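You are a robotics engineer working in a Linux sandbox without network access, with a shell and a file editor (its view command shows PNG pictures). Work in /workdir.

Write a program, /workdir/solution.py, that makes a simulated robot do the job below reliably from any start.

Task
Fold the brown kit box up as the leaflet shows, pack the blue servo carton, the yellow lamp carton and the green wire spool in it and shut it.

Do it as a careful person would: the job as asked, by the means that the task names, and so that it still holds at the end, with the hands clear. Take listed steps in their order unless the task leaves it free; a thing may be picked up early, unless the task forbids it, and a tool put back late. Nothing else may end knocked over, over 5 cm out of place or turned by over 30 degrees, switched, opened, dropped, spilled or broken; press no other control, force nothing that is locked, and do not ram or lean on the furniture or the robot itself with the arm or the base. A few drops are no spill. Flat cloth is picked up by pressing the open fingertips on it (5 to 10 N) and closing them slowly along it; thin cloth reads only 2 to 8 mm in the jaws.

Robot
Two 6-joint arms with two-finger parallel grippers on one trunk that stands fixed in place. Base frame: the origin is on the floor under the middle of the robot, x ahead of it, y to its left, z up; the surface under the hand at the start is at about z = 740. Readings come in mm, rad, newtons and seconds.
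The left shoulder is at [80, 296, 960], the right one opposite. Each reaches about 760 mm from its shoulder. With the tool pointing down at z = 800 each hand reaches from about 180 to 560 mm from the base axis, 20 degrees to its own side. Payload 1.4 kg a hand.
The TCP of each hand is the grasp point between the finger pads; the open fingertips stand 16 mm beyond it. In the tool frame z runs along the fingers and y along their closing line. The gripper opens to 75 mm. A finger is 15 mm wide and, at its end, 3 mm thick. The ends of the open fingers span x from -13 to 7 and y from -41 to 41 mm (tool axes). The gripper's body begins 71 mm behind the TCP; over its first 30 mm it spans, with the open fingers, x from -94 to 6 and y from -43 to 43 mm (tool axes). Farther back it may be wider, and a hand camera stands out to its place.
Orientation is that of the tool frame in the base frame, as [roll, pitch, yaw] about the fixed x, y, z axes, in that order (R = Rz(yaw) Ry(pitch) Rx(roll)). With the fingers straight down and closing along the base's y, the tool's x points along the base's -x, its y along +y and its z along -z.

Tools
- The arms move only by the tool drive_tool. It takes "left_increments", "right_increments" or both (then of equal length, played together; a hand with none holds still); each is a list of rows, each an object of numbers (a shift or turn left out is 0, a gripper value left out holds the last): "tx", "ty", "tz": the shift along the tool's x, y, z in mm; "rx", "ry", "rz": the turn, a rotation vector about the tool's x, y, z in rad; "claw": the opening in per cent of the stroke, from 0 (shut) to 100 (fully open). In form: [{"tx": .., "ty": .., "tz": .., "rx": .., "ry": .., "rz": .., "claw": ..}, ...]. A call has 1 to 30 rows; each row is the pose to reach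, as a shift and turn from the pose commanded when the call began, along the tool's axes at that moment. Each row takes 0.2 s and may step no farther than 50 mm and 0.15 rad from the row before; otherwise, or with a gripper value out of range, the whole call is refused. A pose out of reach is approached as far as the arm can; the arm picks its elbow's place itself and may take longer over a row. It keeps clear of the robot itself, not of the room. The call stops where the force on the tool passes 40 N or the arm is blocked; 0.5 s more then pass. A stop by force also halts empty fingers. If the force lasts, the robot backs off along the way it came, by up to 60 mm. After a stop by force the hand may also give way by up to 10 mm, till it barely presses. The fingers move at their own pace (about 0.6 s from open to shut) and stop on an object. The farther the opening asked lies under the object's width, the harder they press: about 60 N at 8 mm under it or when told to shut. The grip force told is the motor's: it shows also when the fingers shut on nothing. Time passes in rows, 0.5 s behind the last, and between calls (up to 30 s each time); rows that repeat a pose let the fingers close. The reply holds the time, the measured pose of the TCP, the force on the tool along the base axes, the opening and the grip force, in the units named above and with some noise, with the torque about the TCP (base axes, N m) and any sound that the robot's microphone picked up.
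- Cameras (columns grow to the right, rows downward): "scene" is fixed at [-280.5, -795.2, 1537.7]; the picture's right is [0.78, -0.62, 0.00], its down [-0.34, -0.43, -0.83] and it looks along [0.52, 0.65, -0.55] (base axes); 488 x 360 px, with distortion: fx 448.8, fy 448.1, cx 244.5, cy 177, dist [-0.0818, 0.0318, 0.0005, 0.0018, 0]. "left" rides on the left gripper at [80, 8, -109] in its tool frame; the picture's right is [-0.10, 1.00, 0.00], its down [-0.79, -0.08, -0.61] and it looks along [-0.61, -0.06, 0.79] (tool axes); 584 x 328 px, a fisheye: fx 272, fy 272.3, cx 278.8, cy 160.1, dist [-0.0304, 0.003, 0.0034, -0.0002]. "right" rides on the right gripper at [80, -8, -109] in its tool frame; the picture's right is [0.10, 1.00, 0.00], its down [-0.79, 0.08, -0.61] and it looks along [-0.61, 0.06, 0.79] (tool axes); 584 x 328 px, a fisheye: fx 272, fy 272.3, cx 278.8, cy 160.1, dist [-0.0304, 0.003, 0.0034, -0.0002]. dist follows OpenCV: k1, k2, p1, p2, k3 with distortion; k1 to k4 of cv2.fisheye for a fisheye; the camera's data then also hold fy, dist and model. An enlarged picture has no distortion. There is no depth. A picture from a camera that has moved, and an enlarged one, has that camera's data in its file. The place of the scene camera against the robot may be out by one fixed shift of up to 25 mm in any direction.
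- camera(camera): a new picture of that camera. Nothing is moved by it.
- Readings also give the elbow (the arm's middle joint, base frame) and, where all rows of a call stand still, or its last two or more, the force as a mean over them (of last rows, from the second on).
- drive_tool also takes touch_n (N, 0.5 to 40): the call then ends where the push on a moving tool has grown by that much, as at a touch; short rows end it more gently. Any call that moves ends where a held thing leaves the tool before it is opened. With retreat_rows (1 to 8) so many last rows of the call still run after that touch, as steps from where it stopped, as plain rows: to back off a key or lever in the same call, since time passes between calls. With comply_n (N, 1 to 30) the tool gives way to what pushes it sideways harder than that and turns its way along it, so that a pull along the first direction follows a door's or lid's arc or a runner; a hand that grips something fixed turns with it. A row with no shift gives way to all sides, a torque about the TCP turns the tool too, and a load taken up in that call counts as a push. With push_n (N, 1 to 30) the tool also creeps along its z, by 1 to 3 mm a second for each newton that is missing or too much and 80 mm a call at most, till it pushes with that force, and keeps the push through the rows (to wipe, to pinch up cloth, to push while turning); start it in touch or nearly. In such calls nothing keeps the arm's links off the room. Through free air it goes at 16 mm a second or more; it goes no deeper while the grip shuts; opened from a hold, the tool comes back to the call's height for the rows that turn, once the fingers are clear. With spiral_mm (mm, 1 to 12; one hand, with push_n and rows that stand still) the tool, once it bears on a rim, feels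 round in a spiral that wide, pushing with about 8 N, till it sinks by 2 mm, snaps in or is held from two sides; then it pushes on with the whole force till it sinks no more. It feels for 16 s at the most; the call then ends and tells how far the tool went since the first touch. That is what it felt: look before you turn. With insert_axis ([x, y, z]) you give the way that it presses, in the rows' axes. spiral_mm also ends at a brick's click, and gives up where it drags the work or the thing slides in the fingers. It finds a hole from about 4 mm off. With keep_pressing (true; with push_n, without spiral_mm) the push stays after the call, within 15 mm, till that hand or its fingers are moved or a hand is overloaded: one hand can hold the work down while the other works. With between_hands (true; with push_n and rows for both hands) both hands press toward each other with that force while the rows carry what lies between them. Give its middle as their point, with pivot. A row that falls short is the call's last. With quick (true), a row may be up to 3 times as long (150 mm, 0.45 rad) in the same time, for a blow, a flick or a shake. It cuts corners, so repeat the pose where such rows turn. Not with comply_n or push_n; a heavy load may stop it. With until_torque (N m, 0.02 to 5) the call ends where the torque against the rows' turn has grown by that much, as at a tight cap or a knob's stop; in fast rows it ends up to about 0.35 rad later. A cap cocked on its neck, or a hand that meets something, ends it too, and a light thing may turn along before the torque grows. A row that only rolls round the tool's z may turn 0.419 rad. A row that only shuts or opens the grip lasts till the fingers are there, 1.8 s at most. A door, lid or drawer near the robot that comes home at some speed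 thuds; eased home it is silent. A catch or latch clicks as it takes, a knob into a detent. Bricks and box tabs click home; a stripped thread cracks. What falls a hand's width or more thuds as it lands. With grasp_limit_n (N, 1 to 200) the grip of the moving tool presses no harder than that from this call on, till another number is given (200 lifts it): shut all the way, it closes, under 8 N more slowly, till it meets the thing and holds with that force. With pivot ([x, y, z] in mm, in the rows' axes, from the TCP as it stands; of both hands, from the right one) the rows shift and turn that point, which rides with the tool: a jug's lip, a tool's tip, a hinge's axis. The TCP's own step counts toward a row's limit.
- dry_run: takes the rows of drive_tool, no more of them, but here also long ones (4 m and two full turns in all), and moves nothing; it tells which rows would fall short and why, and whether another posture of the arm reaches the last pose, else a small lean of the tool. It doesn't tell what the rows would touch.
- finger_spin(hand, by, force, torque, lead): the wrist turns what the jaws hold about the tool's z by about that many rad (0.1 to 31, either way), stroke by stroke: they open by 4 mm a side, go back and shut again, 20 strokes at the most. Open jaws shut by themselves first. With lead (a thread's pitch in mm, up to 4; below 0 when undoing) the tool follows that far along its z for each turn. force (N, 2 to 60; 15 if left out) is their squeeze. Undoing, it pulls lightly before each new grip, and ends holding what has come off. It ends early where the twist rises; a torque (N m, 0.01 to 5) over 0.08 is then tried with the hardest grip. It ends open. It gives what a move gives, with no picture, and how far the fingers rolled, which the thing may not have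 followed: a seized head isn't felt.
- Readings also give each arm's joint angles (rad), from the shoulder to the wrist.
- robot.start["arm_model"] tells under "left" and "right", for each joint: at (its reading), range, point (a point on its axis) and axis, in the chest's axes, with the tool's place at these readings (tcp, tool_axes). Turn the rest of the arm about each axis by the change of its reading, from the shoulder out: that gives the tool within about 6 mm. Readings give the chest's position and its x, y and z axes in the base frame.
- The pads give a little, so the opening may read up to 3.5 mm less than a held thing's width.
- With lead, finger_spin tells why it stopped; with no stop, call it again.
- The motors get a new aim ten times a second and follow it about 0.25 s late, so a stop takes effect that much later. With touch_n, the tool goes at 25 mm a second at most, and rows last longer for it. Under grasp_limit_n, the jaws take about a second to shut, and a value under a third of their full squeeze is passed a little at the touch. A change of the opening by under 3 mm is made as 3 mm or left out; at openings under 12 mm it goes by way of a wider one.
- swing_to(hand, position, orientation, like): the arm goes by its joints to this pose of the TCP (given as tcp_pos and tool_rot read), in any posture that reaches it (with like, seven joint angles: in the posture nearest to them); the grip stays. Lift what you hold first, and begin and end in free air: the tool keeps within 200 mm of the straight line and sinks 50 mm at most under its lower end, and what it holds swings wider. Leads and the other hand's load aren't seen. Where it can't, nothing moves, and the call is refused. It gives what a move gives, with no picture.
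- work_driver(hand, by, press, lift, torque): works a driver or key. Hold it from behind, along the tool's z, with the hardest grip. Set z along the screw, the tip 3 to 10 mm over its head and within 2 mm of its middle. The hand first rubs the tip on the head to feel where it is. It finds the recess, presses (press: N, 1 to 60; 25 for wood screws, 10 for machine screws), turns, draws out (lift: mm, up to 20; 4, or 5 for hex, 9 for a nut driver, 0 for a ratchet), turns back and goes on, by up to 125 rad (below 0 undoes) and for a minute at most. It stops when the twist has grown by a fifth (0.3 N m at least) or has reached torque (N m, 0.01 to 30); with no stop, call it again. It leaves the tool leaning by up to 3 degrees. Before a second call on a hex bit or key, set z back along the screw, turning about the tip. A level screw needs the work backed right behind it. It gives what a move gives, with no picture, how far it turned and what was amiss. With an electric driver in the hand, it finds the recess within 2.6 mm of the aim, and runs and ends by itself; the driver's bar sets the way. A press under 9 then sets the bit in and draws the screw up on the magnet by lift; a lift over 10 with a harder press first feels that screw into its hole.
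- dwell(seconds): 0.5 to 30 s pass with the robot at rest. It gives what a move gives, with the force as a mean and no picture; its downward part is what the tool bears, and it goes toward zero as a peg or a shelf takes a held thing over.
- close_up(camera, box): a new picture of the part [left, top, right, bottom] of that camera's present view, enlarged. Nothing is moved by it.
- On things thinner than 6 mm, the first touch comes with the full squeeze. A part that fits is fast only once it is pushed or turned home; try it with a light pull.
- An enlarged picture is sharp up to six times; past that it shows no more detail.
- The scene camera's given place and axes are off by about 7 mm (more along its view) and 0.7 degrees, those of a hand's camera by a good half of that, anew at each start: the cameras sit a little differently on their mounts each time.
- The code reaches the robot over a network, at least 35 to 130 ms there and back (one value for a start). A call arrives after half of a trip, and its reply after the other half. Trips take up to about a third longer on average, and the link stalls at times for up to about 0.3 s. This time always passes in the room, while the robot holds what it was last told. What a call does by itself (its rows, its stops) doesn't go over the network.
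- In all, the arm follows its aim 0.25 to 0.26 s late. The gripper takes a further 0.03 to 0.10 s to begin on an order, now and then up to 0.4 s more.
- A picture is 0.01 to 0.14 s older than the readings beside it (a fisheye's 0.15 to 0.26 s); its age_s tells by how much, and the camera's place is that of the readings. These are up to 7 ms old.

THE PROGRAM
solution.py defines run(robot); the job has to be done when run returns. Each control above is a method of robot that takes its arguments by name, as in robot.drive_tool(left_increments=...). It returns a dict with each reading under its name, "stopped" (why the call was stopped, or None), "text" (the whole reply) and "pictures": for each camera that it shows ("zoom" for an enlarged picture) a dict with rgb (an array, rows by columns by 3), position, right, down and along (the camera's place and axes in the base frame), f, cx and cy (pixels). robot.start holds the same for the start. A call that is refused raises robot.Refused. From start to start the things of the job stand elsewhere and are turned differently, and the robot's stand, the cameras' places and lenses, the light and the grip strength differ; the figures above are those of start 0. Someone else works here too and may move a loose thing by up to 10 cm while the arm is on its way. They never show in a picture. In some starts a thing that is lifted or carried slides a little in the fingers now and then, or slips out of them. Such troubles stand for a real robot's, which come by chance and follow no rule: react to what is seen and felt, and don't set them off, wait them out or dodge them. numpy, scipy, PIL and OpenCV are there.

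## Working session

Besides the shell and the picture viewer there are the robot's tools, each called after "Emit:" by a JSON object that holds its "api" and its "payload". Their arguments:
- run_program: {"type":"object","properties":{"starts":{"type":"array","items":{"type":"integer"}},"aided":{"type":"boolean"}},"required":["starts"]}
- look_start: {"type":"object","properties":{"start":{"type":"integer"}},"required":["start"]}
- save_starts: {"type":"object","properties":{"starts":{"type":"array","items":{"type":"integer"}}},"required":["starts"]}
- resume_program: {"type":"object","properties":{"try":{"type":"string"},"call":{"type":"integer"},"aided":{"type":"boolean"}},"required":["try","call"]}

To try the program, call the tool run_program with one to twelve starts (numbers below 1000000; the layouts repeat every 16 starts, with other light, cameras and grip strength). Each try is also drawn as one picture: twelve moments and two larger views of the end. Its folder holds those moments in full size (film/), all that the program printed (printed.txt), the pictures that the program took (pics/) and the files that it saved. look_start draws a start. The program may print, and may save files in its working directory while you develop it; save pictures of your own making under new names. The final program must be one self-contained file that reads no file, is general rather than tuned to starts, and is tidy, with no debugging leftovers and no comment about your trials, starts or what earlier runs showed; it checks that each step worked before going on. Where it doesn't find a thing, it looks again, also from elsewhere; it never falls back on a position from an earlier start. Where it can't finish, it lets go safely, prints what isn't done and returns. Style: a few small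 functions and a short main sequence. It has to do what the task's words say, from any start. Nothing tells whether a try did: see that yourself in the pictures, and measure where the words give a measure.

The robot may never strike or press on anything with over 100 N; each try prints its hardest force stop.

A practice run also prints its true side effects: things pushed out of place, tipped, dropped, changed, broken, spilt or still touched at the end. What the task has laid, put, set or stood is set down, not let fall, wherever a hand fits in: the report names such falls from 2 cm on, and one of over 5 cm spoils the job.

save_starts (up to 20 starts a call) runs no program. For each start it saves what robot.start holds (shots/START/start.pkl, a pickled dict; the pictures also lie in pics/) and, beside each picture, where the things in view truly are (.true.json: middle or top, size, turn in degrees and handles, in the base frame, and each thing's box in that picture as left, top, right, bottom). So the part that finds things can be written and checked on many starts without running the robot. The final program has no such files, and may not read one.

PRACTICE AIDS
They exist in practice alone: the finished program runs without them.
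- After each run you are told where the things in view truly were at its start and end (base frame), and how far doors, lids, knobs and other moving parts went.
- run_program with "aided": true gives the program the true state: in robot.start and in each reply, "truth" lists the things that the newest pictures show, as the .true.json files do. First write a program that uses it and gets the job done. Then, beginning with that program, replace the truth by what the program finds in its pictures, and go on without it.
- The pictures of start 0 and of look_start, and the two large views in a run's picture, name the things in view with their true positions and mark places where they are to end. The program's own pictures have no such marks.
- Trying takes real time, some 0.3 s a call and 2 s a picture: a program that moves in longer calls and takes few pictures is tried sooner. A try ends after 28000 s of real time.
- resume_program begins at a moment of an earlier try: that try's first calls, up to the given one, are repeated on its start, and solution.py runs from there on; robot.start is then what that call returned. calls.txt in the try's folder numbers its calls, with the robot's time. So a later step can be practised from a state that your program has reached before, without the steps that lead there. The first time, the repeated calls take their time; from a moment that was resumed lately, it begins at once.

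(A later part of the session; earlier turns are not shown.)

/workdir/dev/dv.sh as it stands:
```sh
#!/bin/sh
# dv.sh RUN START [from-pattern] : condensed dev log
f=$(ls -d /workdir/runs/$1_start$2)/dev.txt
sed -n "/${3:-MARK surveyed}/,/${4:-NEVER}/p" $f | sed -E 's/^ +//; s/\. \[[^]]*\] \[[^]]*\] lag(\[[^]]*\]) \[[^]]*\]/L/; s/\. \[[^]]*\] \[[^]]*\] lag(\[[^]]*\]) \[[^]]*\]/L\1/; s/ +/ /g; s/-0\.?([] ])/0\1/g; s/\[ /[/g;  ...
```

```bash
cd /workdir/dev; cat > call.sh <<'E'
#!/bin/sh
# call.sh RUN_startK : call numbers of the marks
d=/workdir/runs/$1; grep MARK $d/dev.txt | while read a tag t r; do echo -n "$tag=$(awk -v t=$t '($2-t)^2<0.03{print $1}' $d/calls.txt | head -1)@$t "; done; echo
E
for s in 0 2 3 10; do ./call.sh 059_start$s; done; ./dv.sh 059 0 "MARK packed" | head -40; grep -v LIMIT o2.txt | cut -c1-700
```

```text
surveyed=53@84.7 sides=159@311.3 ears=271@505.3 pried=337@642.4 front=385@714.6 raised=450@850.6 wings=559@1106.0 packed=605@1211.6 end=684@1361.9 
surveyed=53@85.3 sides=221@468.4 ears=341@683.1 pried=408@823.0 front=534@1042.0 raised=584@1144.4 wings=716@1514.5 packed=835@1759.2 end=916@1911.9 
surveyed=57@87.0 sides=171@341.3 ears=280@531.8 pried=360@707.2 end=598@1044.4 
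surveyed=53@88.6 sides=170@343.4 ears=304@576.2 pried=391@762.3 end=637@1136.4 

MARK packed 1211.6 (414,-23,174) fw88 wt65 iw103 bw38 l19 lf60 rs89 rfe85 rbe95 rlw87 ls91 lfe90 lbe89 llw86
SHUT
plan (414,-23,174) 0.71 right
see99 l t1218 130/15 (412,-22,175) T (416,-25,174) wt81 iw98 rfe90  ;hold left [-1.1 -78.5 53.2] [-0.35, 0.47, -0.81]
see100 r t1225 43/0 (412,-21,175) T (416,-25,174) wt81 iw98 rfe90  ;work right [[1.0, -0.0, 0.0], [-0.0, -0.85, -0.53], [1.0, 165.97, 58.96]]
L w10 wt81 iw98 rs92 rfe90
L w20 wt81 iw98 bw68 rs92 rfe90
L w36 wt81 iw98 bw90 l31 rs92 rfe90
L w39 wt81 iw98 bw91 l41 rs92 rfe90
L w39 wt81 iw98 bw91 l41 rs92 rfe90
L w39 wt81 iw98 bw91 l41 rs92 rfe90 lbe94
L w45 wt81 iw98 bw91 l41 lf100 rs92 rfe90 lbe94
L w46 wt81 iw98 bw91 l41 lf100 rfe90 lbe94
L w42 wt81 iw98 bw91 l41 lf108 rfe90 lbe94
L w38 wt81 iw98 bw91 l41 lf125 rfe90 lbe94
SAYS 1242.8 stopped in row 2 (left hand): the held thing left the tool; the commanded pose is now the measured one
L w34 stopped in row 2 (left hand): wt81 iw98 bw90 l39 lf133 rfe90
SAYS 1244.3 stopped in row 3 (left hand): the held thing left the tool; the commanded pose is now the measured one
L w31 stopped in row 3 (left hand): wt81 iw98 bw90 l38 lf136 rfe90
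SAYS 1247.1 stopped in row 6 (left hand): the held thing left the tool; the commanded pose is now the measured one
L w31 stopped in row 6 (left hand): wt81 iw98 bw90 l40 lf138 rfe90
L w32 wt81 iw98 bw91 l41 lf140 rfe90 rlw84 llw84
L w36 wt81 iw98 bw91 l33 lf121 rfe90 rlw84 lbe92 llw83
L w36 wt81 iw98 bw87 l36 lf121 rfe90 rlw84 llw83
L w6 wt81 iw98 bw56 l50 lf172 rfe90 rlw84 llw83
L w6 wt81 iw98 bw20 l78 lf172 rfe90 rlw84 llw83
L w6 wt81 iw98 bw0 l96 lf172 rfe90 rlw84 llw83
L w6 wt81 iw98 bw0 l96 lf172 rfe90 rlw84 llw83 ;. pressed w6 wt81 iw98 bw0 l96 lf172 rfe90 rlw84 llw83
see101 l t1269 7/80 (412,-19,176) l88 lfe69 T (353,110,188) wt81 iw98 bw0 lf172 rfe90 lfe90 llw83 | amiss l rs
see102 l t1277 35/69 (416,-16,169) bw92 l79 T (272,80,199) wt81 iw98 bw28 l56 lf172 rfe90 llw83 | amiss rs
see103 r t1288 3/56 (415,-18,175) l-24 T (277,375,217) wt81 iw98 bw83 l-57 lf172 rfe90 llw83 | amiss bw l
see104 r t1293 0/92 (412,-21,175) l82 T (276,375,217) wt81 iw98 bw83 l-57 lf172 rfe90 llw83 | amiss bw l rs
see105 l t1302 28/90 (411,-19,168) l83 T (367,131,171) wt81 iw98 bw32 lf172 rfe90 llw83 | amiss wt rs rlw
see106 l t1308 11/82 (414,-19,174) T (513,65,112) wt81 iw98 bw18 l41 lf172 rfe90 llw83 | amiss wt l rs
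TROUBLE the box cannot be made out
see107 r t1315 2/59 (415,-23,174) l-14 T (513,65,112) wt81 iw98 bw18 l41 lf172 rfe90 llw83 | amiss bw l rs
see108 r t1328 3/49 (408,-18,177) l-25 T (238,483,205) wt81 iw98 bw15 l28 lf172 rfe90 llw83 | amiss bw l
see109 l t1340 11/107 (415,-25,176) bw92 l79 T (549,63,94) wt81 iw98 bw3 l67 lf172 rfe90 llw83 | amiss fw l rlw
see110 l t1345 6/95 (413,-18,176) T (494,110,132) wt81 iw98 bw5 l72 lf172 rfe90 llw83 | amiss fw l rs
1  PRrs:0.4r PRrs:0.4r PRrs:0.4r TUrs:-0.4r>[410,-60,155] !TROUBLE the box cannot be slid! TUrs:-0.2r PUrs:0.5l PRls:-0.2r PRls:-0.2r PRls:-0.2r TUls:X>[421,-76,136]~:-0.2r PUls:0.4r PUlbe:-0.0r PUrfe:0.7l PUrbe:-1.2r>[417,-21,203]~:0.9r PUlfe:0.2l PUrs:0.5r PUls:-0.1l PRiw:X>[400,-40,180]~:0.7l PRiw:0.7l PRiw:0.7l RO:0.0l PRlf:1.0r PRlf:1.0r PRlf:1.0r RAL:0.5r TWrlw:X>[448,34,49]~~:-0.8l TWllw:X>[437,-38,130]~~:-0.3r TWlf:X>[456,-35,109]~:0.4l:X>[410,-20,175]~~:0.8r Tb-0.25 Ty-1.48 Tg-1.09 SH:0.8r MARK end t836 cpu66
7  PRrs:0.9r PRrs:0.9r PRrs:0.9r TUrs:0.1r PUrs:0.8l PRls:0.9r PRls:0.9r PRls:0.9r TUls:-0.5r>[379,-42,147]~:-0.2r PUls:0.3r PUlbe:0.0r PUrfe:0.9l PUrbe:X>[398,-39,193]~:0.5r PUlfe:0.4l PUrs:0.1r PUls:-0.2l PRiw:0.7r PRiw:0.7r PRiw:0.7r RO:0.6l PRlf:1.0r PRlf:1.0r PRlf:1.0r RAL:-0.0r TWrlw:X>[423,56,58]~~:-0.8l TWllw:X>[425,-30,128]~~:0.1r TWlf:X>[420,-30,108]~:0.2l:X>[410,-20,175]~:0.8r Tb-0.11 Ty-0.58 Tg-1.2 SH:0.8r MARK end t800 cpu56
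8  PRrs:0.9r PRrs:0.9r PRrs:0.9r TUrs:X>[381,-53,168] !TROUBLE the box cannot be slid! TUrs:X>[323,-19,87] !TROUBLE the box cannot be slid! TUrs:X>[333,-113,107] !TROUBLE the box cannot be slid! TUrs:X>[389,-64,172] !TROUBLE the box cannot be slid! !FAIL folding the right side (the box cannot be slid)! MARK end t35 cpu4
9  PRrs:0.4r PRrs:0.4r PRrs:0.4r TUrs:-0.2l PUrs:0.4r PRls:-0.2l PRls:-0.2l PRls:-0.2l TUls:X>[406,-89,144]~:-0.4r PUls:0.4r PUlbe:0.1r PUrfe:0.8l PUrbe:X>[420,-39,201]~:0.9r PUlfe:0.7l PUrs:0.4r PUls:-0.4l>[405,-80,158]~:0.2r PRiw:0.7l PRiw:0.7l PRiw:0.7l RO:0.4l PRlf:0.9r PRlf:0.9r PRlf:0.9r RAL:X>[402,-7,180]~:0.5r TWrlw:X>[433,40,57]~~:-0.7l TWllw:X>[435,-44,124]~:-0.1r TWlf:-0.1l:X>[410,-20,175]~:0.8r Tb-0.36 Ty-0.54 Tg0.41 SH:0.8r MARK end t836 cpu63
Traceback (most recent call last):
  File "/workdir/dev/sim.py", line 36, in <module>
    for step in (fold_sides,fold_front,fold_lid,fill,shut): step(rig); ims.append(drig(rig,i))
                                                            ~~~~^^^^^
  File "/workdir/solution.py", line 1868, in fold_lid
    fold(rig, name, 81, twist, name, 156)
    ~~~~^^^^^^^^^^^^^^^^^^^^^^^^^^^^^^^^^
  File "/workdir/solution.py", line 1837, in fold
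    until(rig, f"folding the {name}", lambda: rig.box.angles[name] >= least, lambda: move(rig, *how), tries)
    ~~~~~^^^^^^^^^^^^^^^^^^^^^^^^^^^^^^^^^^^^^^^^^^^^^^^^^^^^^^^^^^^^^^^^^^^^^^^^^^^^^^^^^^^^^^^^^^^^^^^^^^^
  File "/workdir/solution.py", line 1821, in until
    move()
    ~~~~^^
  File "/workdir/solution.py", line 1837, in <lambda>
    until(rig, f"folding the {name}", lambda: rig.box.angles[name] >= least, lambda: move(rig, *how), tries)
                                                                                     ~~~~^^^^^^^^^^^
  File "/workdir/solution.py", line 1527, in twist
    hand, (around, pinched, *_, opened, away), _ = take_places(rig, Work(stages_for, [name, *BACK], cramped / 4), hold, STATIONS[name])
                                                   ~~~~~~~~~~~^^^^^^^^^^^^^^^^^^^^^^^^^^^^^^^^^^^^^^^^^^^^^^^^^^^^^^^^^^^^^^^^^^^^^^^^^
  File "/workdir/solution.py", line 1264, in take_places
    plan = arrange(rig, work, hold, station)
  File "/workdir/solution.py", line 1245, in arrange
    slide(rig, place)
    ~~~~~^^^^^^^^^^^^
  File "/workdir/solution.py", line 1399, in slide
    carry(rig, name, work, plan)
    ~~~~~^^^^^^^^^^^^^^^^^^^^^^^
  File "/workdir/solution.py", line 1372, in carry
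    above, around, *held, opened, away = take_place(rig, work, plan)
                                         ~~~~~~~~~~^^^^^^^^^^^^^^^^^
  File "/workdir/solution.py", line 1257, in take_place
    plan.hand.travel(first.pose, first.width)
    ~~~~~~~~~~~~~~~~^^^^^^^^^^^^^^^^^^^^^^^^^
  File "/workdir/solution.py", line 578, in travel
    elif way and self.move(*way, width=width, step=step):
                 ~~~~~~~~~^^^^^^^^^^^^^^^^^^^^^^^^^^^^^^
  File "/workdir/solution.py", line 516, in move
    return self.drive([row for pose in poses for row in self.plan(pose, **how)], grip)
           ~~~~~~~~~~^^^^^^^^^^^^^^^^^^^^^^^^^^^^^^^^^^^^^^^^^^^^^^^^^^^^^^^^^^^^^^^^^
  File "/workdir/solution.py", line 499, in drive
    self.rig.reply = self.rig.robot.drive_tool(**call, grasp_limit_n=grip)
                     ~~~~~~~~~~~~~~~~~~~~~~~~~^^^^^^^^^^^^^^^^^^^^^^^^^^^^
  File "/workdir/dev/fake.py", line 22, in drive_tool
    assert np.linalg.norm(d[:3])<=50 and np.linalg.norm(d[3:])<=.15,d
           ^^^^^^^^^^^^^^^^^^^^^^^^^^^^^^^^^^^^^^^^^^^^^^^^^^^^^^^^
AssertionError: [15.6 44.3 17.6 -0.1  0.   0. ]
11  PRrs:0.6r PRrs:0.6r PRrs:0.6r TUrs:-0.1r PUrs:0.3l PRls:0.5r PRls:0.5r PRls:0.5r TUls:X>[371,-96,145]~:-0.3r PUls:0.5r PUlbe:0.2r PUrfe:1.0l PUrbe:X>[367,-72,201]~:0.8r PUlfe:0.6l PUrs:-0.1r PUls:-0.0l PRiw:0.0l PRiw:-0.0l PRiw:-0.0l RO:0.0l PRlf:1.0r PRlf:1.0r PRlf:1.0r RAL:X>[400,-10,180]~:0.5r TWrlw:X>[399,23,57]~ MARK end t555 cpu29
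12  PRrs:0.6l PRrs:0.6l PRrs:0.6l TUrs:X>[358,-156,143] !TROUBLE the box cannot be slid! TUrs:X>[316,-250,105] !TROUBLE the box cannot be slid! TUrs:X>[376,-145,165] !TROUBLE the box cannot be slid! TUrs:X>[337,-154,127] !TROUBLE the box cannot be slid! !FAIL folding the right side (the box cannot be slid)! MARK end t40 cpu3
Traceback (most recent call last):
  File "/workdir/dev/sim.py", line 36, in <module>
    for step in (fold_sides,fold_front,fold_lid,fill,shut): step(rig); ims.append(drig(rig,i))
                                                            ~~~~^^^^^
  File "/workdir/solution.py", line 1847, in fold_sides
    fold(rig, name, 85 if "back" in name else 80, push_ear, name)
    ~~~~^^^^^^^^^^^^^^^^^^^^^^^^^^^^^^^^^^^^^^^^^^^^^^^^^^^^^^^^^
  File "/workdir/solution.py", line 1837, in fold
    until(rig, f"folding the {name}", lambda: rig.box.angles[name] >= least, lambda: move(rig, *how), tries)
    ~~~~~^^^^^^^^^^^^^^^^^^^^^^^^^^^^^^^^^^^^^^^^^^^^^^^^^^^^^^^^^^^^^^^^^^^^^^^^^^^^^^^^^^^^^^^^^^^^^^^^^^^
  File "/workdir/solution.py", line 1821, in until
    move()
    ~~~~^^
  File "/workdir/solution.py", line 1837, in <lambda>
    until(rig, f"folding the {name}", lambda: rig.box.angles[name] >= least, lambda: move(rig, *how), tries)
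                                                                                     ~~~~^^^^^^^^^^^
  File "/workdir/solution.py", line 1505, in push_ear
    push(rig, name, 162, lambda box: touch(box)[0], lambda angle, strain: 0.03 * strain, cost)
    ~~~~^^^^^^^^^^^^^^^^^^^^^^^^^^^^^^^^^^^^^^^^^^^^^^^^^^^^^^^^^^^^^^^^^^^^^^^^^^^^^^^^^^^^^^
  File "/workdir/solution.py", line 1475, in push
    hand, stages, _ = take_places(rig, Work(stages_for, [name, PANELS[name][0]], cost - cost.min()), holding(rig), STATIONS[name])
                      ~~~~~~~~~~~^^^^^^^^^^^^^^^^^^^^^^^^^^^^^^^^^^^^^^^^^^^^^^^^^^^^^^^^^^^^^^^^^^^^^^^^^^^^^^^^^^^^^^^^^^^^^^^^^
  File "/workdir/solution.py", line 1264, in take_places
    plan = arrange(rig, work, hold, station)
  File "/workdir/solution.py", line 1245, in arrange
    slide(rig, place)
    ~~~~~^^^^^^^^^^^^
  File "/workdir/solution.py", line 1399, in slide
    carry(rig, name, work, plan)
    ~~~~~^^^^^^^^^^^^^^^^^^^^^^^
  File "/workdir/solution.py", line 1372, in carry
    above, around, *held, opened, away = take_place(rig, work, plan)
                                         ~~~~~~~~~~^^^^^^^^^^^^^^^^^
  File "/workdir/solution.py", line 1257, in take_place
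    plan.hand.travel(first.pose, first.width)
    ~~~~~~~~~~~~~~~~^^^^^^^^^^^^^^^^^^^^^^^^^
  File "/workdir/solution.py", line 578, in travel
    elif way and self.move(*way, width=width, step=step):
                 ~~~~~~~~~^^^^^^^^^^^^^^^^^^^^^^^^^^^^^^
  File "/workdir/solution.py", line 516, in move
    return self.drive([row for pose in poses for row in self.plan(pose, **how)], grip)
           ~~~~~~~~~~^^^^^^^^^^^^^^^^^^^^^^^^^^^^^^^^^^^^^^^^^^^^^^^^^^^^^^^^^^^^^^^^^
  File "/workdir/solution.py", line 499, in drive
    self.rig.reply = self.rig.robot.drive_tool(**call, grasp_limit_n=grip)
                     ~~~~~~~~~~~~~~~~~~~~~~~~~^^^^^^^^^^^^^^^^^^^^^^^^^^^^
  File "/workdir/dev/fake.py", line 22, in drive_tool
    assert np.linalg.norm(d[:3])<=50 and np.linalg.norm(d[3:])<=.15,d
           ^^^^^^^^^^^^^^^^^^^^^^^^^^^^^^^^^^^^^^^^^^^^^^^^^^^^^^^^
AssertionError: [ 24.4 -45.    2.3   0.1   0.1   0.1]
14  PRrs:0.5l PRrs:0.5l PRrs:0.5l TUrs:-0.2r PUrs:-0.0l PRls:0.3r PRls:0.3r PRls:0.3r TUls:X>[387,-51,150]~:-0.4r PUls:0.3r PUlbe:0.4r PUrfe:1.0l PUrbe:X>[408,-74,185]~:0.5r PUlfe:-0.4l>[383,-53,193]~ MARK end t311 cpu14
15  PRrs:0.7r PRrs:0.7r PRrs:0.7r TUrs:-0.1r PUrs:0.4l PRls:0.6r PRls:0.6r PRls:0.6r TUls:-0.9r>[381,-55,147]~:-0.3r PUls:0.4r PUlbe:0.2r PUrfe:0.9l PUrbe:X>[392,-9,195]~:0.8r PUlfe:0.7l PUrs:0.8r PUls:-0.1l PRiw:0.7l PRiw:0.7l PRiw:0.7l RO:-0.2l PRlf:1.0r PRlf:1.0r PRlf:1.0r RAL:0.1r TWrlw:X>[425,30,52]~~~:-0.6l TWllw:X>[425,-30,128]~~:-0.1r TWlf:-0.1l:X>[410,-20,175]~:0.8r Tb-2.52 Ty0.35 Tg0.53 SH:0.8r MARK end t796 cpu34
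```

View /workdir/runs/059_start0/film.png

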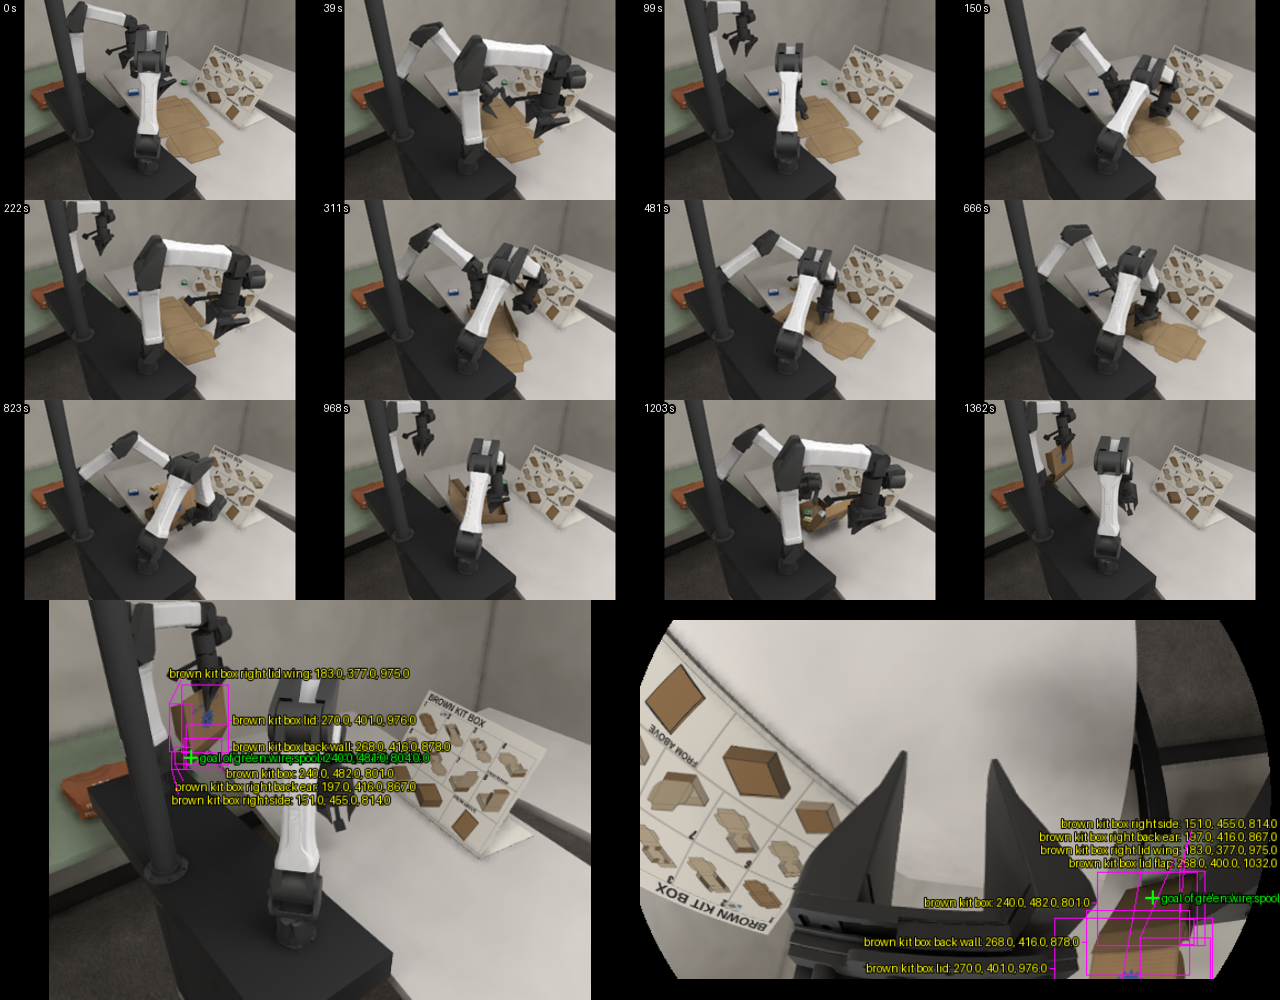

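```bash
cd /workdir; ls runs | tr '\n' ' '
```

```text
002_start1 003_start1 004_start1 005_start0 006_start0 007_start0 008_start0 009_start0 010_start2 011_start2 012_start2 013_start13 014_start2 015_start2 016_start2 017_start2 018_start2 019_start2 020_start2 021_start2 022_start2 023_start2 024_start2 025_start2 026_start2 027_start2 028_start2 029_start2 030_start2 031_start2 032_start2 033_start2 034_start2 035_start2 036_start2 037_start2 038_start2 039_start2 040_start2 041_start2 042_start2 043_start2 044_start2 045_start2 046_start2 047_start2 048_start2 049_start2 050_start2 051_start2 052_start2 053_start2 054_start2 055_start2 056_start0 056_start1 056_start10 056_start13 056_start14 056_start15 056_start3 056_start4 056_start5 056_start6 056_start7 056_start9 057_start1 057_start13 057_start4 057_start6 058_start10 058_start2 058_start3 058_start6 059_start0 059_start10 059_start2 059_start3 
```

```bash
cd /workdir/dev; ./dv.sh 059 0 "MARK surveyed" "MARK packed" | grep -v '^see' | cut -c1-200 | grep -v '^L' | tr '\n' '|' | cut -c1-6500
```

```text
|MARK surveyed 84.7 (430,-20,163) |PRY right side|plan (430,-20,163) 0.74 right|TURN right side|plan (433,-21,162) -0.07 right|PUSH right side 147|plan (438,-22,162) 0.84 left|PRY left side|plan (438,-19,163) 0.56 right|PRY left side|plan (432,-22,163) 0.6 right|TURN left side|plan (412,-16,162) -1.06 right way [[378.0, -61.0, 148.0]]|SLIDE [-34. -45. -14.] right side left 0.93|plan (378,-54,150) -0.04 right|SAYS 253.5 stopped in row 5 (right hand): the force on the tool passed its limit at 40 N (the readings are from after the stop); the commanded pose is now the measured one ;. pinched left side [29.5 -|PUSH left side 147|plan (374,-52,151) 0.29 right|MARK sides 311.3 (372,-51,151) rs84 rfe-8 rbe-9 ls85 lbe-7|PUSH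 left back ear|plan (372,-51,151) 0.12 right|PUSH right front ear|plan (370,-52,152) 0.81 left|PUSH right back ear|plan (372,-54,151) -inf None way [[381.0, -43.0, 194.0]]|SLIDE [9. 11. 43.] right side left 0.92|plan (379,-38,194) 0.26 right|PUSH left front ear|plan (376,-40,194) 0.33 left|MARK ears 505.3 (374,-43,193) rs72 rfe94 rbe96 ls74 lfe94 lbe90|PUSH right side 95|plan (374,-43,193) 0.01 right|PUSH left side 95|plan (378,-42,194) -0.22 right|PRY inner wall|plan (376,-41,193) 0.77 right|PRY inner wall|plan (376,-50,194) 0.81 right|PRY inner wall|plan (386,-68,196) 0.86 right|MARK pried 642.4 (395,-84,198) wt23 rs82 rfe92 rbe97 ls85 lfe96 lbe89|ROLL|plan (395,-84,198) -0.27 left|SAYS 678.5 stopped in row 1 (left hand): the held thing left the tool; the commanded pose is now the measured one|MARK front 714.6 (392,-86,197) fw90 wt90 iw90 rs90 rfe90 rbe96 ls90 lfe90 lbe90|PRY lid flap|plan (392,-86,197) 1.0 right|PRY lid flap|plan (394,-85,197) 1.0 right|RAISE LID|plan (395,-85,197) -0.52 right way [[400.0, -10.0, 180.0]]|SLIDE [5. 75. -17.] right side left 0.92|plan (393,-14,181) 0.51 right|MARK raised 850.6 (393,-15,180) fw84 wt82 iw96 bw42 l19 lf30 rs86 rfe88 rbe95 ls89 lfe90 lbe90|TWIST right lid wing 156|plan (393,-15,180) -inf None way [[425.0, 34.0, 57.0]]|SLIDE [16. 24. -62.] left side right 0.8|SLIDE [15. 21. -61.] left side right 0.92|plan (422,24,57) -0.48 left|SAYS 896.7 heard: click, click ;hold right [-45.3 -30.7 3.1] [0.3, 0.16, -0.94]|TWIST left lid wing 156|plan (422,24,57) -inf None way [[423.0, -38.0, 132.0]]|SLIDE [1. -31. 37.] left side right 0.9|SLIDE [-2. -38. 38.] right side left 0.93|plan (421,-36,131) -0.14 right|TWIST lid flap 115|plan (421,-33,132) -inf None way [[421.0, -31.0, 108.0]]|SLIDE [-1. 3. -24.] right side left 0.89|plan (421,-37,107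) 0.54 left|MARK wings 1106.0 (421,-35,107) fw86 wt66 iw103 bw40 l18 lf60 rs91 rfe85 rbe95 rlw88 ls92 lfe90 lbe90 llw87|plan (421,-35,107) -inf None way [[410.0, -20.0, 175.0]]|SLIDE [-11. 15. 68.] right side right 0.73|plan (414,-23,174) 0.71 right|TRANSFER blue servo carton -0.8 left ([-0.01, -0.0, -1.0], '(453,-50,21)')|item blue servo carton 1 (382,300,332) 0.6 ;. grasped ([386.0, 298.0, 751.0], 152.0, 0) w41 wt81 iw98 rs92 rfe90 ;. set ([385.0, 297.0, 751.0], 151.0, 0) w41 wt81 iw98 rs92 rfe90|item blue servo carton 1 (449,-52,21) 1.0|TRANSFER yellow lamp carton -0.13 left ([0.37, 0.07, -0.92], '(369,-41,118)')|item yellow lamp carton 1 (524,270,15) 0.4 ;. grasped ([528.0, 266.0, 750.0], -165.0, 0) w36 wt81 iw98 rs92 rfe90 ;. set ([528.0, 268.0, 750.0], -164.0, 0) w36 wt81 iw98 rs92 rfe90|item yellow lamp carton 1 (373,-51,295) 1.2|TRANSFER green wire spool -0.7 left ([0.66, -0.27, -0.7], '(396,3,208)')|item green wire spool 1 (695,196,297) 0.4 ;. grasped ([699.0, 191.0, 751.0], -28.0, 0) w45 wt81 iw98 rs92 rfe90 ;. set ([699.0, 191.0, 751.0], -28.0, 0) w45 wt81 iw98 rs92 rfe90|item green wire spool 1 (407,10,289) 0.9|MARK packed 1211.6 (414,-23,174) fw88 wt65 iw103 bw38 l19 lf60 rs89 rfe85 rbe95 rlw87 ls91 lfe90 lbe89 llw86|
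```

```bash
cd /workdir/dev; ./dv.sh 059 0 "MARK pried" "MARK front" | cut -c1-330 | tr '\n' '|'; echo; echo; ./dv.sh 059 0 "MARK raised" "TWIST left" | cut -c1-250| tr '\n' '|'; echo; echo; ./dv.sh 059 3 "MARK pried" | cut -c1-260 | head -48 | tr '\n' '|'
```

```text
|MARK pried 642.4 (395,-84,198) wt23 rs82 rfe92 rbe97 ls85 lfe96 lbe89|ROLL|plan (395,-84,198) -0.27 left|see58 r t648 144/34 (394,-83,198) lfe89 T (396,-86,197) | amiss rs ;hold right [26.2 -7.8 2.9] [-0.17, -0.29, -0.94]|see59 l t654 122/8 (394,-86,197) T (396,-86,197)  ;work left [[0.98, -0.14, 0.15], [0.21, 0.65, -0.73], [-10.5, -207.31, 27.86]]|L |L |L wt28|L fw7 wt44 iw7|L fw17 wt44 iw7|L w25 fw39 wt47 iw8|L w50 fw58 wt47 iw8|L w46 fw74 wt49 iw8|L w44 fw81 wt50 iw9|L w44 fw91 wt47 iw8 lfe94|L w41 fw91 wt55 iw9 rfe99 lfe100|L w41 fw91 wt59 iw10 rfe101 lfe103|L w41 fw90 wt63 iw11 rfe99 lfe97|L w41 fw91 wt71 iw16 rs86 rfe101 lfe99|L w41 fw91 wt83 iw14 rs89 rfe101 ls89 lfe99|L w40 fw91 wt86 iw16 rs90 rfe101 ls90 lfe99|L w40 fw91 wt89 iw17 rs91 rfe100 ls90 lfe98|L w37 fw90 wt97 iw47 rs91 ls91 lfe92|L w37 fw89 wt97 iw47 rs91 ls91 lfe92|L w33 fw88 wt97 iw52 rs91 rfe90 ls91|SAYS 678.5 stopped in row 1 (left hand): the held thing left the tool; the commanded pose is now the measured one|L w25 stopped in row 1 (left hand): fw89 wt93 iw67 rs91 rfe90 ls91|L w18 fw89 wt77 iw92 rs88 rfe90 ls88 ;. squeezed w8 fw90 wt69 iw111 rs88 rfe90 ls88 ;. eased 13 w9 fw90 wt71 iw109 rs88 rfe90 ls88 ;. eased 10 w9 fw90 wt74 iw106 rs88 rfe90 ls88 ;. eased 8 w9 fw90 wt74 iw106 rs88 rfe90 ls88 ;. eased 6 w9 fw90 wt76 iw104 rs89 rfe90 ls89|see60 l t701 161/44 (395,-85,197) fw148 rs89 ls88 T (397,-89,197) fw90 wt77 iw102 | amiss l rfe lfe|see61 l t710 122/71 (392,-86,197) iw-22 lfe94 T (397,-89,197) fw90 wt77 iw102 rfe90 lfe90 | amiss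 l lf lfe|MARK front 714.6 (392,-86,197) fw90 wt90 iw90 rs90 rfe90 rbe96 ls90 lfe90 lbe90|

|MARK raised 850.6 (393,-15,180) fw84 wt82 iw96 bw42 l19 lf30 rs86 rfe88 rbe95 ls89 lfe90 lbe90|TWIST right lid wing 156|plan (393,-15,180) -inf None way [[425.0, 34.0, 57.0]]|SLIDE [16. 24. -62.] left side right 0.8|see72 r t861 111/11 (395,-16,180) wt78 T (396,-18,180) fw90 iw102  ;. pinched left side [15.5 -56.5 -3.] [-0.14, 0.09, -0.99] w2 fw90 iw102 ;. carried w2 fw90 iw102|see73 r t872 114/12 (410,13,118) lfe81 T (412,10,118) fw90 iw102 lfe90 |SLIDE [15. 21. -61.] left side right 0.92|see74 r t876 149/14 (408,14,118) lfe7 T (412,10,118) fw90 iw102 lfe90  ;. pinched left side [8.7 -49.3 5.5] [0.01, 0.09, -1.0] w2 fw90 iw102 ;. carried w2 fw90 iw102|see75 r t889 107/19 (422,24,57) ls92 lfe86 T (425,21,57) fw90 iw102 lfe90 |plan (422,24,57) -0.48 left|see76 r t894 116/11 (423,24,57) fw89 T (425,21,57) iw102 |SAYS 896.7 heard: click, click ;hold right [-45.3 -30.7 3.1] [0.3, 0.16, -0.94]|see77 l t900 134/36 (421,23,57) wt73 lfe142 T (425,21,57) wt81 lfe90  ;work left [[-0.76, 0.32, 0.57], [-0.65, -0.38, -0.65], [120.38, 157.61, 102.03]] ;. pinched [23.3 -23.7 0] [-0.7 -0.8 0.] [23.3 -22.3 -2.6] w2 wt81 bw39 l21 ;. held w2 wt81 rlw154|see78 l t932 179/14 (422,24,57) lf29 rlw88 T (426,21,57) wt81 |TWIST left lid wing 156|

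|MARK pried 707.2 (395,-137,163) wt26 rs82 rfe80 rbe96 ls84 lfe91 lbe87|ROLL|plan (395,-137,163) 0.03 left|see62 r t713 125/12 (394,-137,163) T (398,-132,163)  ;hold right [-46.6 32.2 3.1] [-0.09, -0.15, -0.98]|see63 l t721 88/38 (392,-140,163) T (398,-132,163) | amiss l ;work left [[0.85, 0.35, -0.39], [-0.53, 0.57, -0.63], [18.39, -206.94, 27.44]]|L |L |L |L fw4 wt42 iw10|L fw18 wt44 iw10|L w25 fw39 wt46 iw10|L w50 fw54 wt49 iw12|L w46 fw68 wt52 iw13 rfe85|L w44 fw76 wt54 iw14 rfe87|L w44 fw86 wt50 iw13 rfe90|L w41 fw91 wt49 iw12 rfe98 lfe100|L w41 fw91 wt54 iw14 rfe99 lfe101|L w41 fw91 wt56 iw15 rfe98 lfe97|L w41 fw91 wt56 iw41 rfe98 lfe97|L w41 fw91 wt57 iw42 rfe98 lfe97|L w41 fw88 wt62 iw84 rs87 rfe89 ls87|L w41 fw88 wt62 iw83 rs87 rfe89 ls87|L w34 fw88 wt59 iw89 rs87 rfe89 ls87|L w30 fw88 wt57 iw96 rs87 rfe89 ls87|SAYS 745.2 stopped in row 2 (left hand): the held thing left the tool; the commanded pose is now the measured one|L w23 stopped in row 2 (left hand): fw89 wt58 iw105 rs87 rfe90 ls87|SAYS 746.9 stopped in row 3 (left hand): the held thing left the tool; the commanded pose is now the measured one|L w15 stopped in row 3 (left hand): fw90 wt58 iw115 rs88 rfe90 ls88 ;. squeezed w8 fw90 wt60 iw120 rs88 rfe90 ls88 ;. eased 13 w9 fw90 wt60 iw119 rs88 rfe90 ls88 ;. eased 10 w9 fw90 wt61 iw119 rs88 rfe90 ls88 ;. eased 8 w9 fw90 wt61 iw119 rs88 rfe90 ls88 ;. ea|see64 l t769 219/61 (401,-132,160) fw53 iw48 T (406,-127,161) wt32 iw70 rfe89 | amiss l|see65 l t778 237/51 (402,-133,160) iw48 T (406,-127,161) wt32 iw70 rfe89 | amiss wt l|ROLL|plan (402,-133,160) 0.21 left|see66 r t785 145/10 (401,-132,160) wt52 T (406,-127,161) wt32 iw70 rfe89  ;hold right [-51.1 42. 3.1] [-0.16, -0.09, -0.98]|see67 l t791 50/9 (401,-134,160) T (406,-127,161) wt32 iw70 rfe89  ;work left [[0.85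, 0.35, -0.39], [-0.53, 0.57, -0.63], [18.39, -206.94, 27.44]]|L wt32 iw70 rfe89 lfe89|L wt32 iw70 rfe89 lfe89|L wt32 iw70 rfe89 lfe89|L wt32 iw70 rfe89 lfe89|L wt32 iw70 rfe89 lfe89|L wt32 iw70 rfe89 lfe89|L w25 wt32 iw70 rfe89 lfe89|L w50 wt32 iw70 rfe89 lfe89|L w50 wt32 iw70 rfe89 lfe89|L w46 fw56 wt33 iw72 rfe89 lfe89|L w46 fw57 wt33 iw71 rfe89 lfe89|L w46 fw58 wt33 iw71 rfe89 lfe89|L w46 fw58 wt33 iw72 rfe89 lfe89|
```

```bash
cd /workdir/dev; ./dv.sh 059 3 "MARK pried" | cut -c1-200 | tail -n +49 | grep -v SAYS | sed 's/stopped in row . (left hand)://; s/rfe89//; s/lfe89//' | head -42 | tr '\n' '|'; echo; echo; ./dv.sh 059 10 "MARK ears" | cut -c1-230 | grep -v SAYS | head -75 | tr '\n' '|'
```

```text
L w42 fw66 wt32 iw70  |L w42 fw67 wt32 iw70  |L w42 fw84 wt32 iw70  |L w39 fw76 wt34 iw73  |L w39 fw76 wt34 iw73  |L w39 fw71 wt35 iw75  lfe86|L w39 fw68 wt35 iw76  lfe86|L w42 fw73 wt35 iw77 rfe95|L w42 fw74 wt35 iw77 rfe96|L w41 fw79 wt38 iw89 rs91 rfe92 ls90 lfe90|L w41 fw79 wt38 iw89 rs91 rfe92 ls90 lfe90|L w36  fw83 wt35 iw100 rs90 rfe90 ls89 |L w30 fw87 wt45 iw100 rs88  ls88 |L w26 fw89 wt49 iw106 rs87 rfe90 ls87 lfe90|L w16  fw90 iw116 rs88 rfe90 ls88 lfe90 ;. squeezed w8 fw91 wt57 iw122 rs88 rfe90 ls88 ;. eased 13 w9 fw90 wt60 iw119 rs88 rfe90 ls88 ;. eased 10 w9 fw90 wt61 iw119 rs88 r|see68 l t845 233/69 (403,-132,159) T (408,-127,160) wt32 iw72   | amiss l|ROLL|plan (403,-132,159) 0.32 left|see69 r t852 146/7 (403,-133,159) T (408,-127,160) wt32 iw72    ;hold right [-51.9 45.2 3.3] [-0.16, -0.08, -0.98]|see70 l t859 57/11 (403,-133,159) T (408,-127,160) wt32 iw72    ;work left [[0.85, 0.35, -0.39], [-0.53, 0.57, -0.63], [18.39, -206.94, 27.44]]|L wt32 iw72  |L wt32 iw72  |L wt32 iw72  |L wt32 iw72  |L wt32 iw72  |L wt32 iw72  |L w25 wt32 iw72  |L w50 wt32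 iw72  |L w50 wt32 iw72  |L w47 fw54 wt33 iw75  |L w47 fw54 wt33 iw73  |L w44 fw55 wt33 iw74  |L w44 fw55 wt33 iw74  |L w42 fw70 wt32 iw72  |L w41 fw83 wt32 iw72  |L w39 fw74 wt34 iw77 rfe88 lfe88|L w39 fw74 wt34 iw77 rfe88 lfe88|L w38 fw70 wt34 iw77 rfe86 lfe86|L w38 fw68 wt34 iw77 rfe86 lfe86|L w42 fw73 wt35 iw78 rfe94|L w42 fw74 wt35 iw78 rfe94|L w42 fw83 wt35 iw80 rs89 rfe103 ls89 lfe103|

|MARK ears 576.2 (351,-72,206) rs73 rfe96 rbe96 ls74 lfe94 lbe94|PUSH right side 95|plan (351,-72,206) -0.4 right way [[408.0, -96.0, 165.0]]|SLIDE [57. -24. -41.] right side left 0.85|see52 l t587 145/28 (353,-70,206) T (354,-72,206) | amiss lf ;. pinched right side [8.4 -23.5 -1.] [-0.15, 0.08, -0.99] w2 rs82 ;. carried w2 |see53 l t601 183/10 (401,-93,165) T (404,-94,165) |plan (401,-93,165) 0.54 left|see54 r t610 112/7 (401,-93,165) T (404,-94,165)  ;hold right [-45.7 19.6 2.3] [0.17, -0.3, -0.94]|see55 l t619 123/8 (402,-92,165) T (404,-94,165)  ;work left [[-0.03, -0.98, -0.17], [-0.3, 0.17, -0.94], [128.73, -3.72, 49.53]]|L |L |L rs92 ;. held rs92|see56 l t633 158/6 (401,-93,165) rs85 T (404,-94,165) |PUSH left side 95|plan (401,-93,165) 0.08 right|see57 l t639 166/18 (401,-92,165) T (404,-94,165)  ;hold left [38.5 -35.1 3.7] [-0.34, 0.01, -0.94]|see58 r t647 136/5 (401,-93,165) T (404,-94,165)  ;work right [[0.5, -0.85, 0.15], [-0.0, -0.17, -0.98], [-132.63, 1.93, 43.71]]|L |L |L ls92|L ls92 ;. held ls92|see59 r t661 137/5 (402,-94,164) T (403,-94,165) |PRY inner wall|plan (402,-94,164) 0.61 left|see60 l t670 116/9 (400,-94,165) T (403,-94,165)  ;along 6.666666666666665 lean -24 side -1 tilt 42 ;. squeezed w67  ;. tilted w41 wt10|see61 l t689 147/22 (395,-96,163) wt11 T (397,-97,163) |PRY inner wall|plan (395,-96,163) 0.64 left|see62 l t693 119/8 (393,-96,163) T (397,-97,163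)  ;along 6.666666666666665 lean -24 side -1 tilt 42 ;. squeezed w68  ;. tilted w54 wt43 iw13 rfe89|see63 l t710 195/64 (387,-108,163) wt14 T (389,-109,163) rfe82 | amiss l rfe llw|PRY inner wall|plan (387,-108,163) 0.64 right|see64 r t721 116/0 (387,-109,163) rfe82 T (389,-109,163)  ;along 0.0 lean -24 side -1 tilt 42 ;. squeezed w68  ;. tilted w47 wt44 iw11|see65 r t739 244/18 (380,-127,163) T (382,-127,163) |PRY inner wall|plan (380,-127,163) 0.79 right|see66 r t743 126/4 (380,-127,163) T (382,-127,163)  ;along 13.33333333333333 lean -12 side -1 tilt 42 ;. squeezed w68  ;. tilted w43 wt60 iw10|see67 r t760 188/8 (374,-146,164) T (377,-147,164) |MARK pried 762.3 (374,-146,164) wt31 rs86 rfe81 rbe96 ls87 lfe95 lbe94|ROLL|plan (374,-146,164) -0.04 left|see68 r t771 164/4 (375,-147,164) T (377,-147,164)  ;hold right [17.6 47.2 4.1] [0.08, -0.15, -0.99]|see69 l t778 112/27 (373,-148,163) T (377,-147,164) | amiss l ;work left [[0.98, 0.14, -0.15], [-0.21, 0.65, -0.73], [-2.54, -207.04, 27.55]]|L |L |L |L fw5 wt44 iw6|L fw5 wt44 iw6|L fw14 wt47 iw6|L w25 fw29 wt55 iw8|L w50 fw33 wt74 iw12|L w50 fw33 wt74 iw12|L w48 fw27 wt89 iw11|L w48 fw26 wt92 iw10|L w45 fw22 wt101 iw8|L w42 fw21 wt105 iw7|L w43 fw17 wt113 iw6|L w40 fw10 wt126 iw6 rfe84|L w40 fw8 wt132 iw6 rfe88|L w43 wt149 iw7 rfe95|L w40 fw8 wt154 iw8 rfe111 lfe112|L w38 fw9 wt155 iw8 rfe113 lfe113|L w32 fw11 wt156 iw8 rs83 rfe118 ls84 lfe118|L w25 fw12 wt158 iw9 rs83 rfe120 ls83 lfe120|L w17 fw12 wt92 rs83 rfe95 ls83 ;. squeezed fw12 wt91 rs83 rfe94 ls83 ;. eased 13 fw4 wt91 rs83 rfe94 ls83 ;. eased 10 fw4 wt91 rs83 rfe94 ls83 ;. eased 8 fw4 wt91 rs83 rfe94 ls83 ;. eased 6 fw5 wt91 rs83 rfe94 ls83|see70 l t825 155/47 (375,-148,162) fw10 iw51 T (377,-151,162) wt91 iw2 rfe94 | amiss l|see71 l t833 126/56 (374,-144,161) fw12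 iw53 T (377,-151,162) wt91 iw2 rfe94 | amiss wt l|ROLL|plan (374,-144,161) 0.17 left|see72 r t844 125/19 (374,-151,162) wt44 rfe80 T (377,-151,162) wt91 iw2 rfe94  ;hold right [-44.3 38.1 2.1] [-0.1, -0.15, -0.98]|see73 l t852 63/48 (373,-147,162) wt47 T (377,-151,162) wt91 iw2 rfe94 | amiss iw l ;work left [[0.85, 0.35, -0.39], [-0.53, 0.57, -0.63], [18.39, -206.94, 27.44]]|L fw9 wt91 iw2 rfe94|L fw9 wt91 iw2 rfe94|L fw9 wt91 iw2 rfe94|
```

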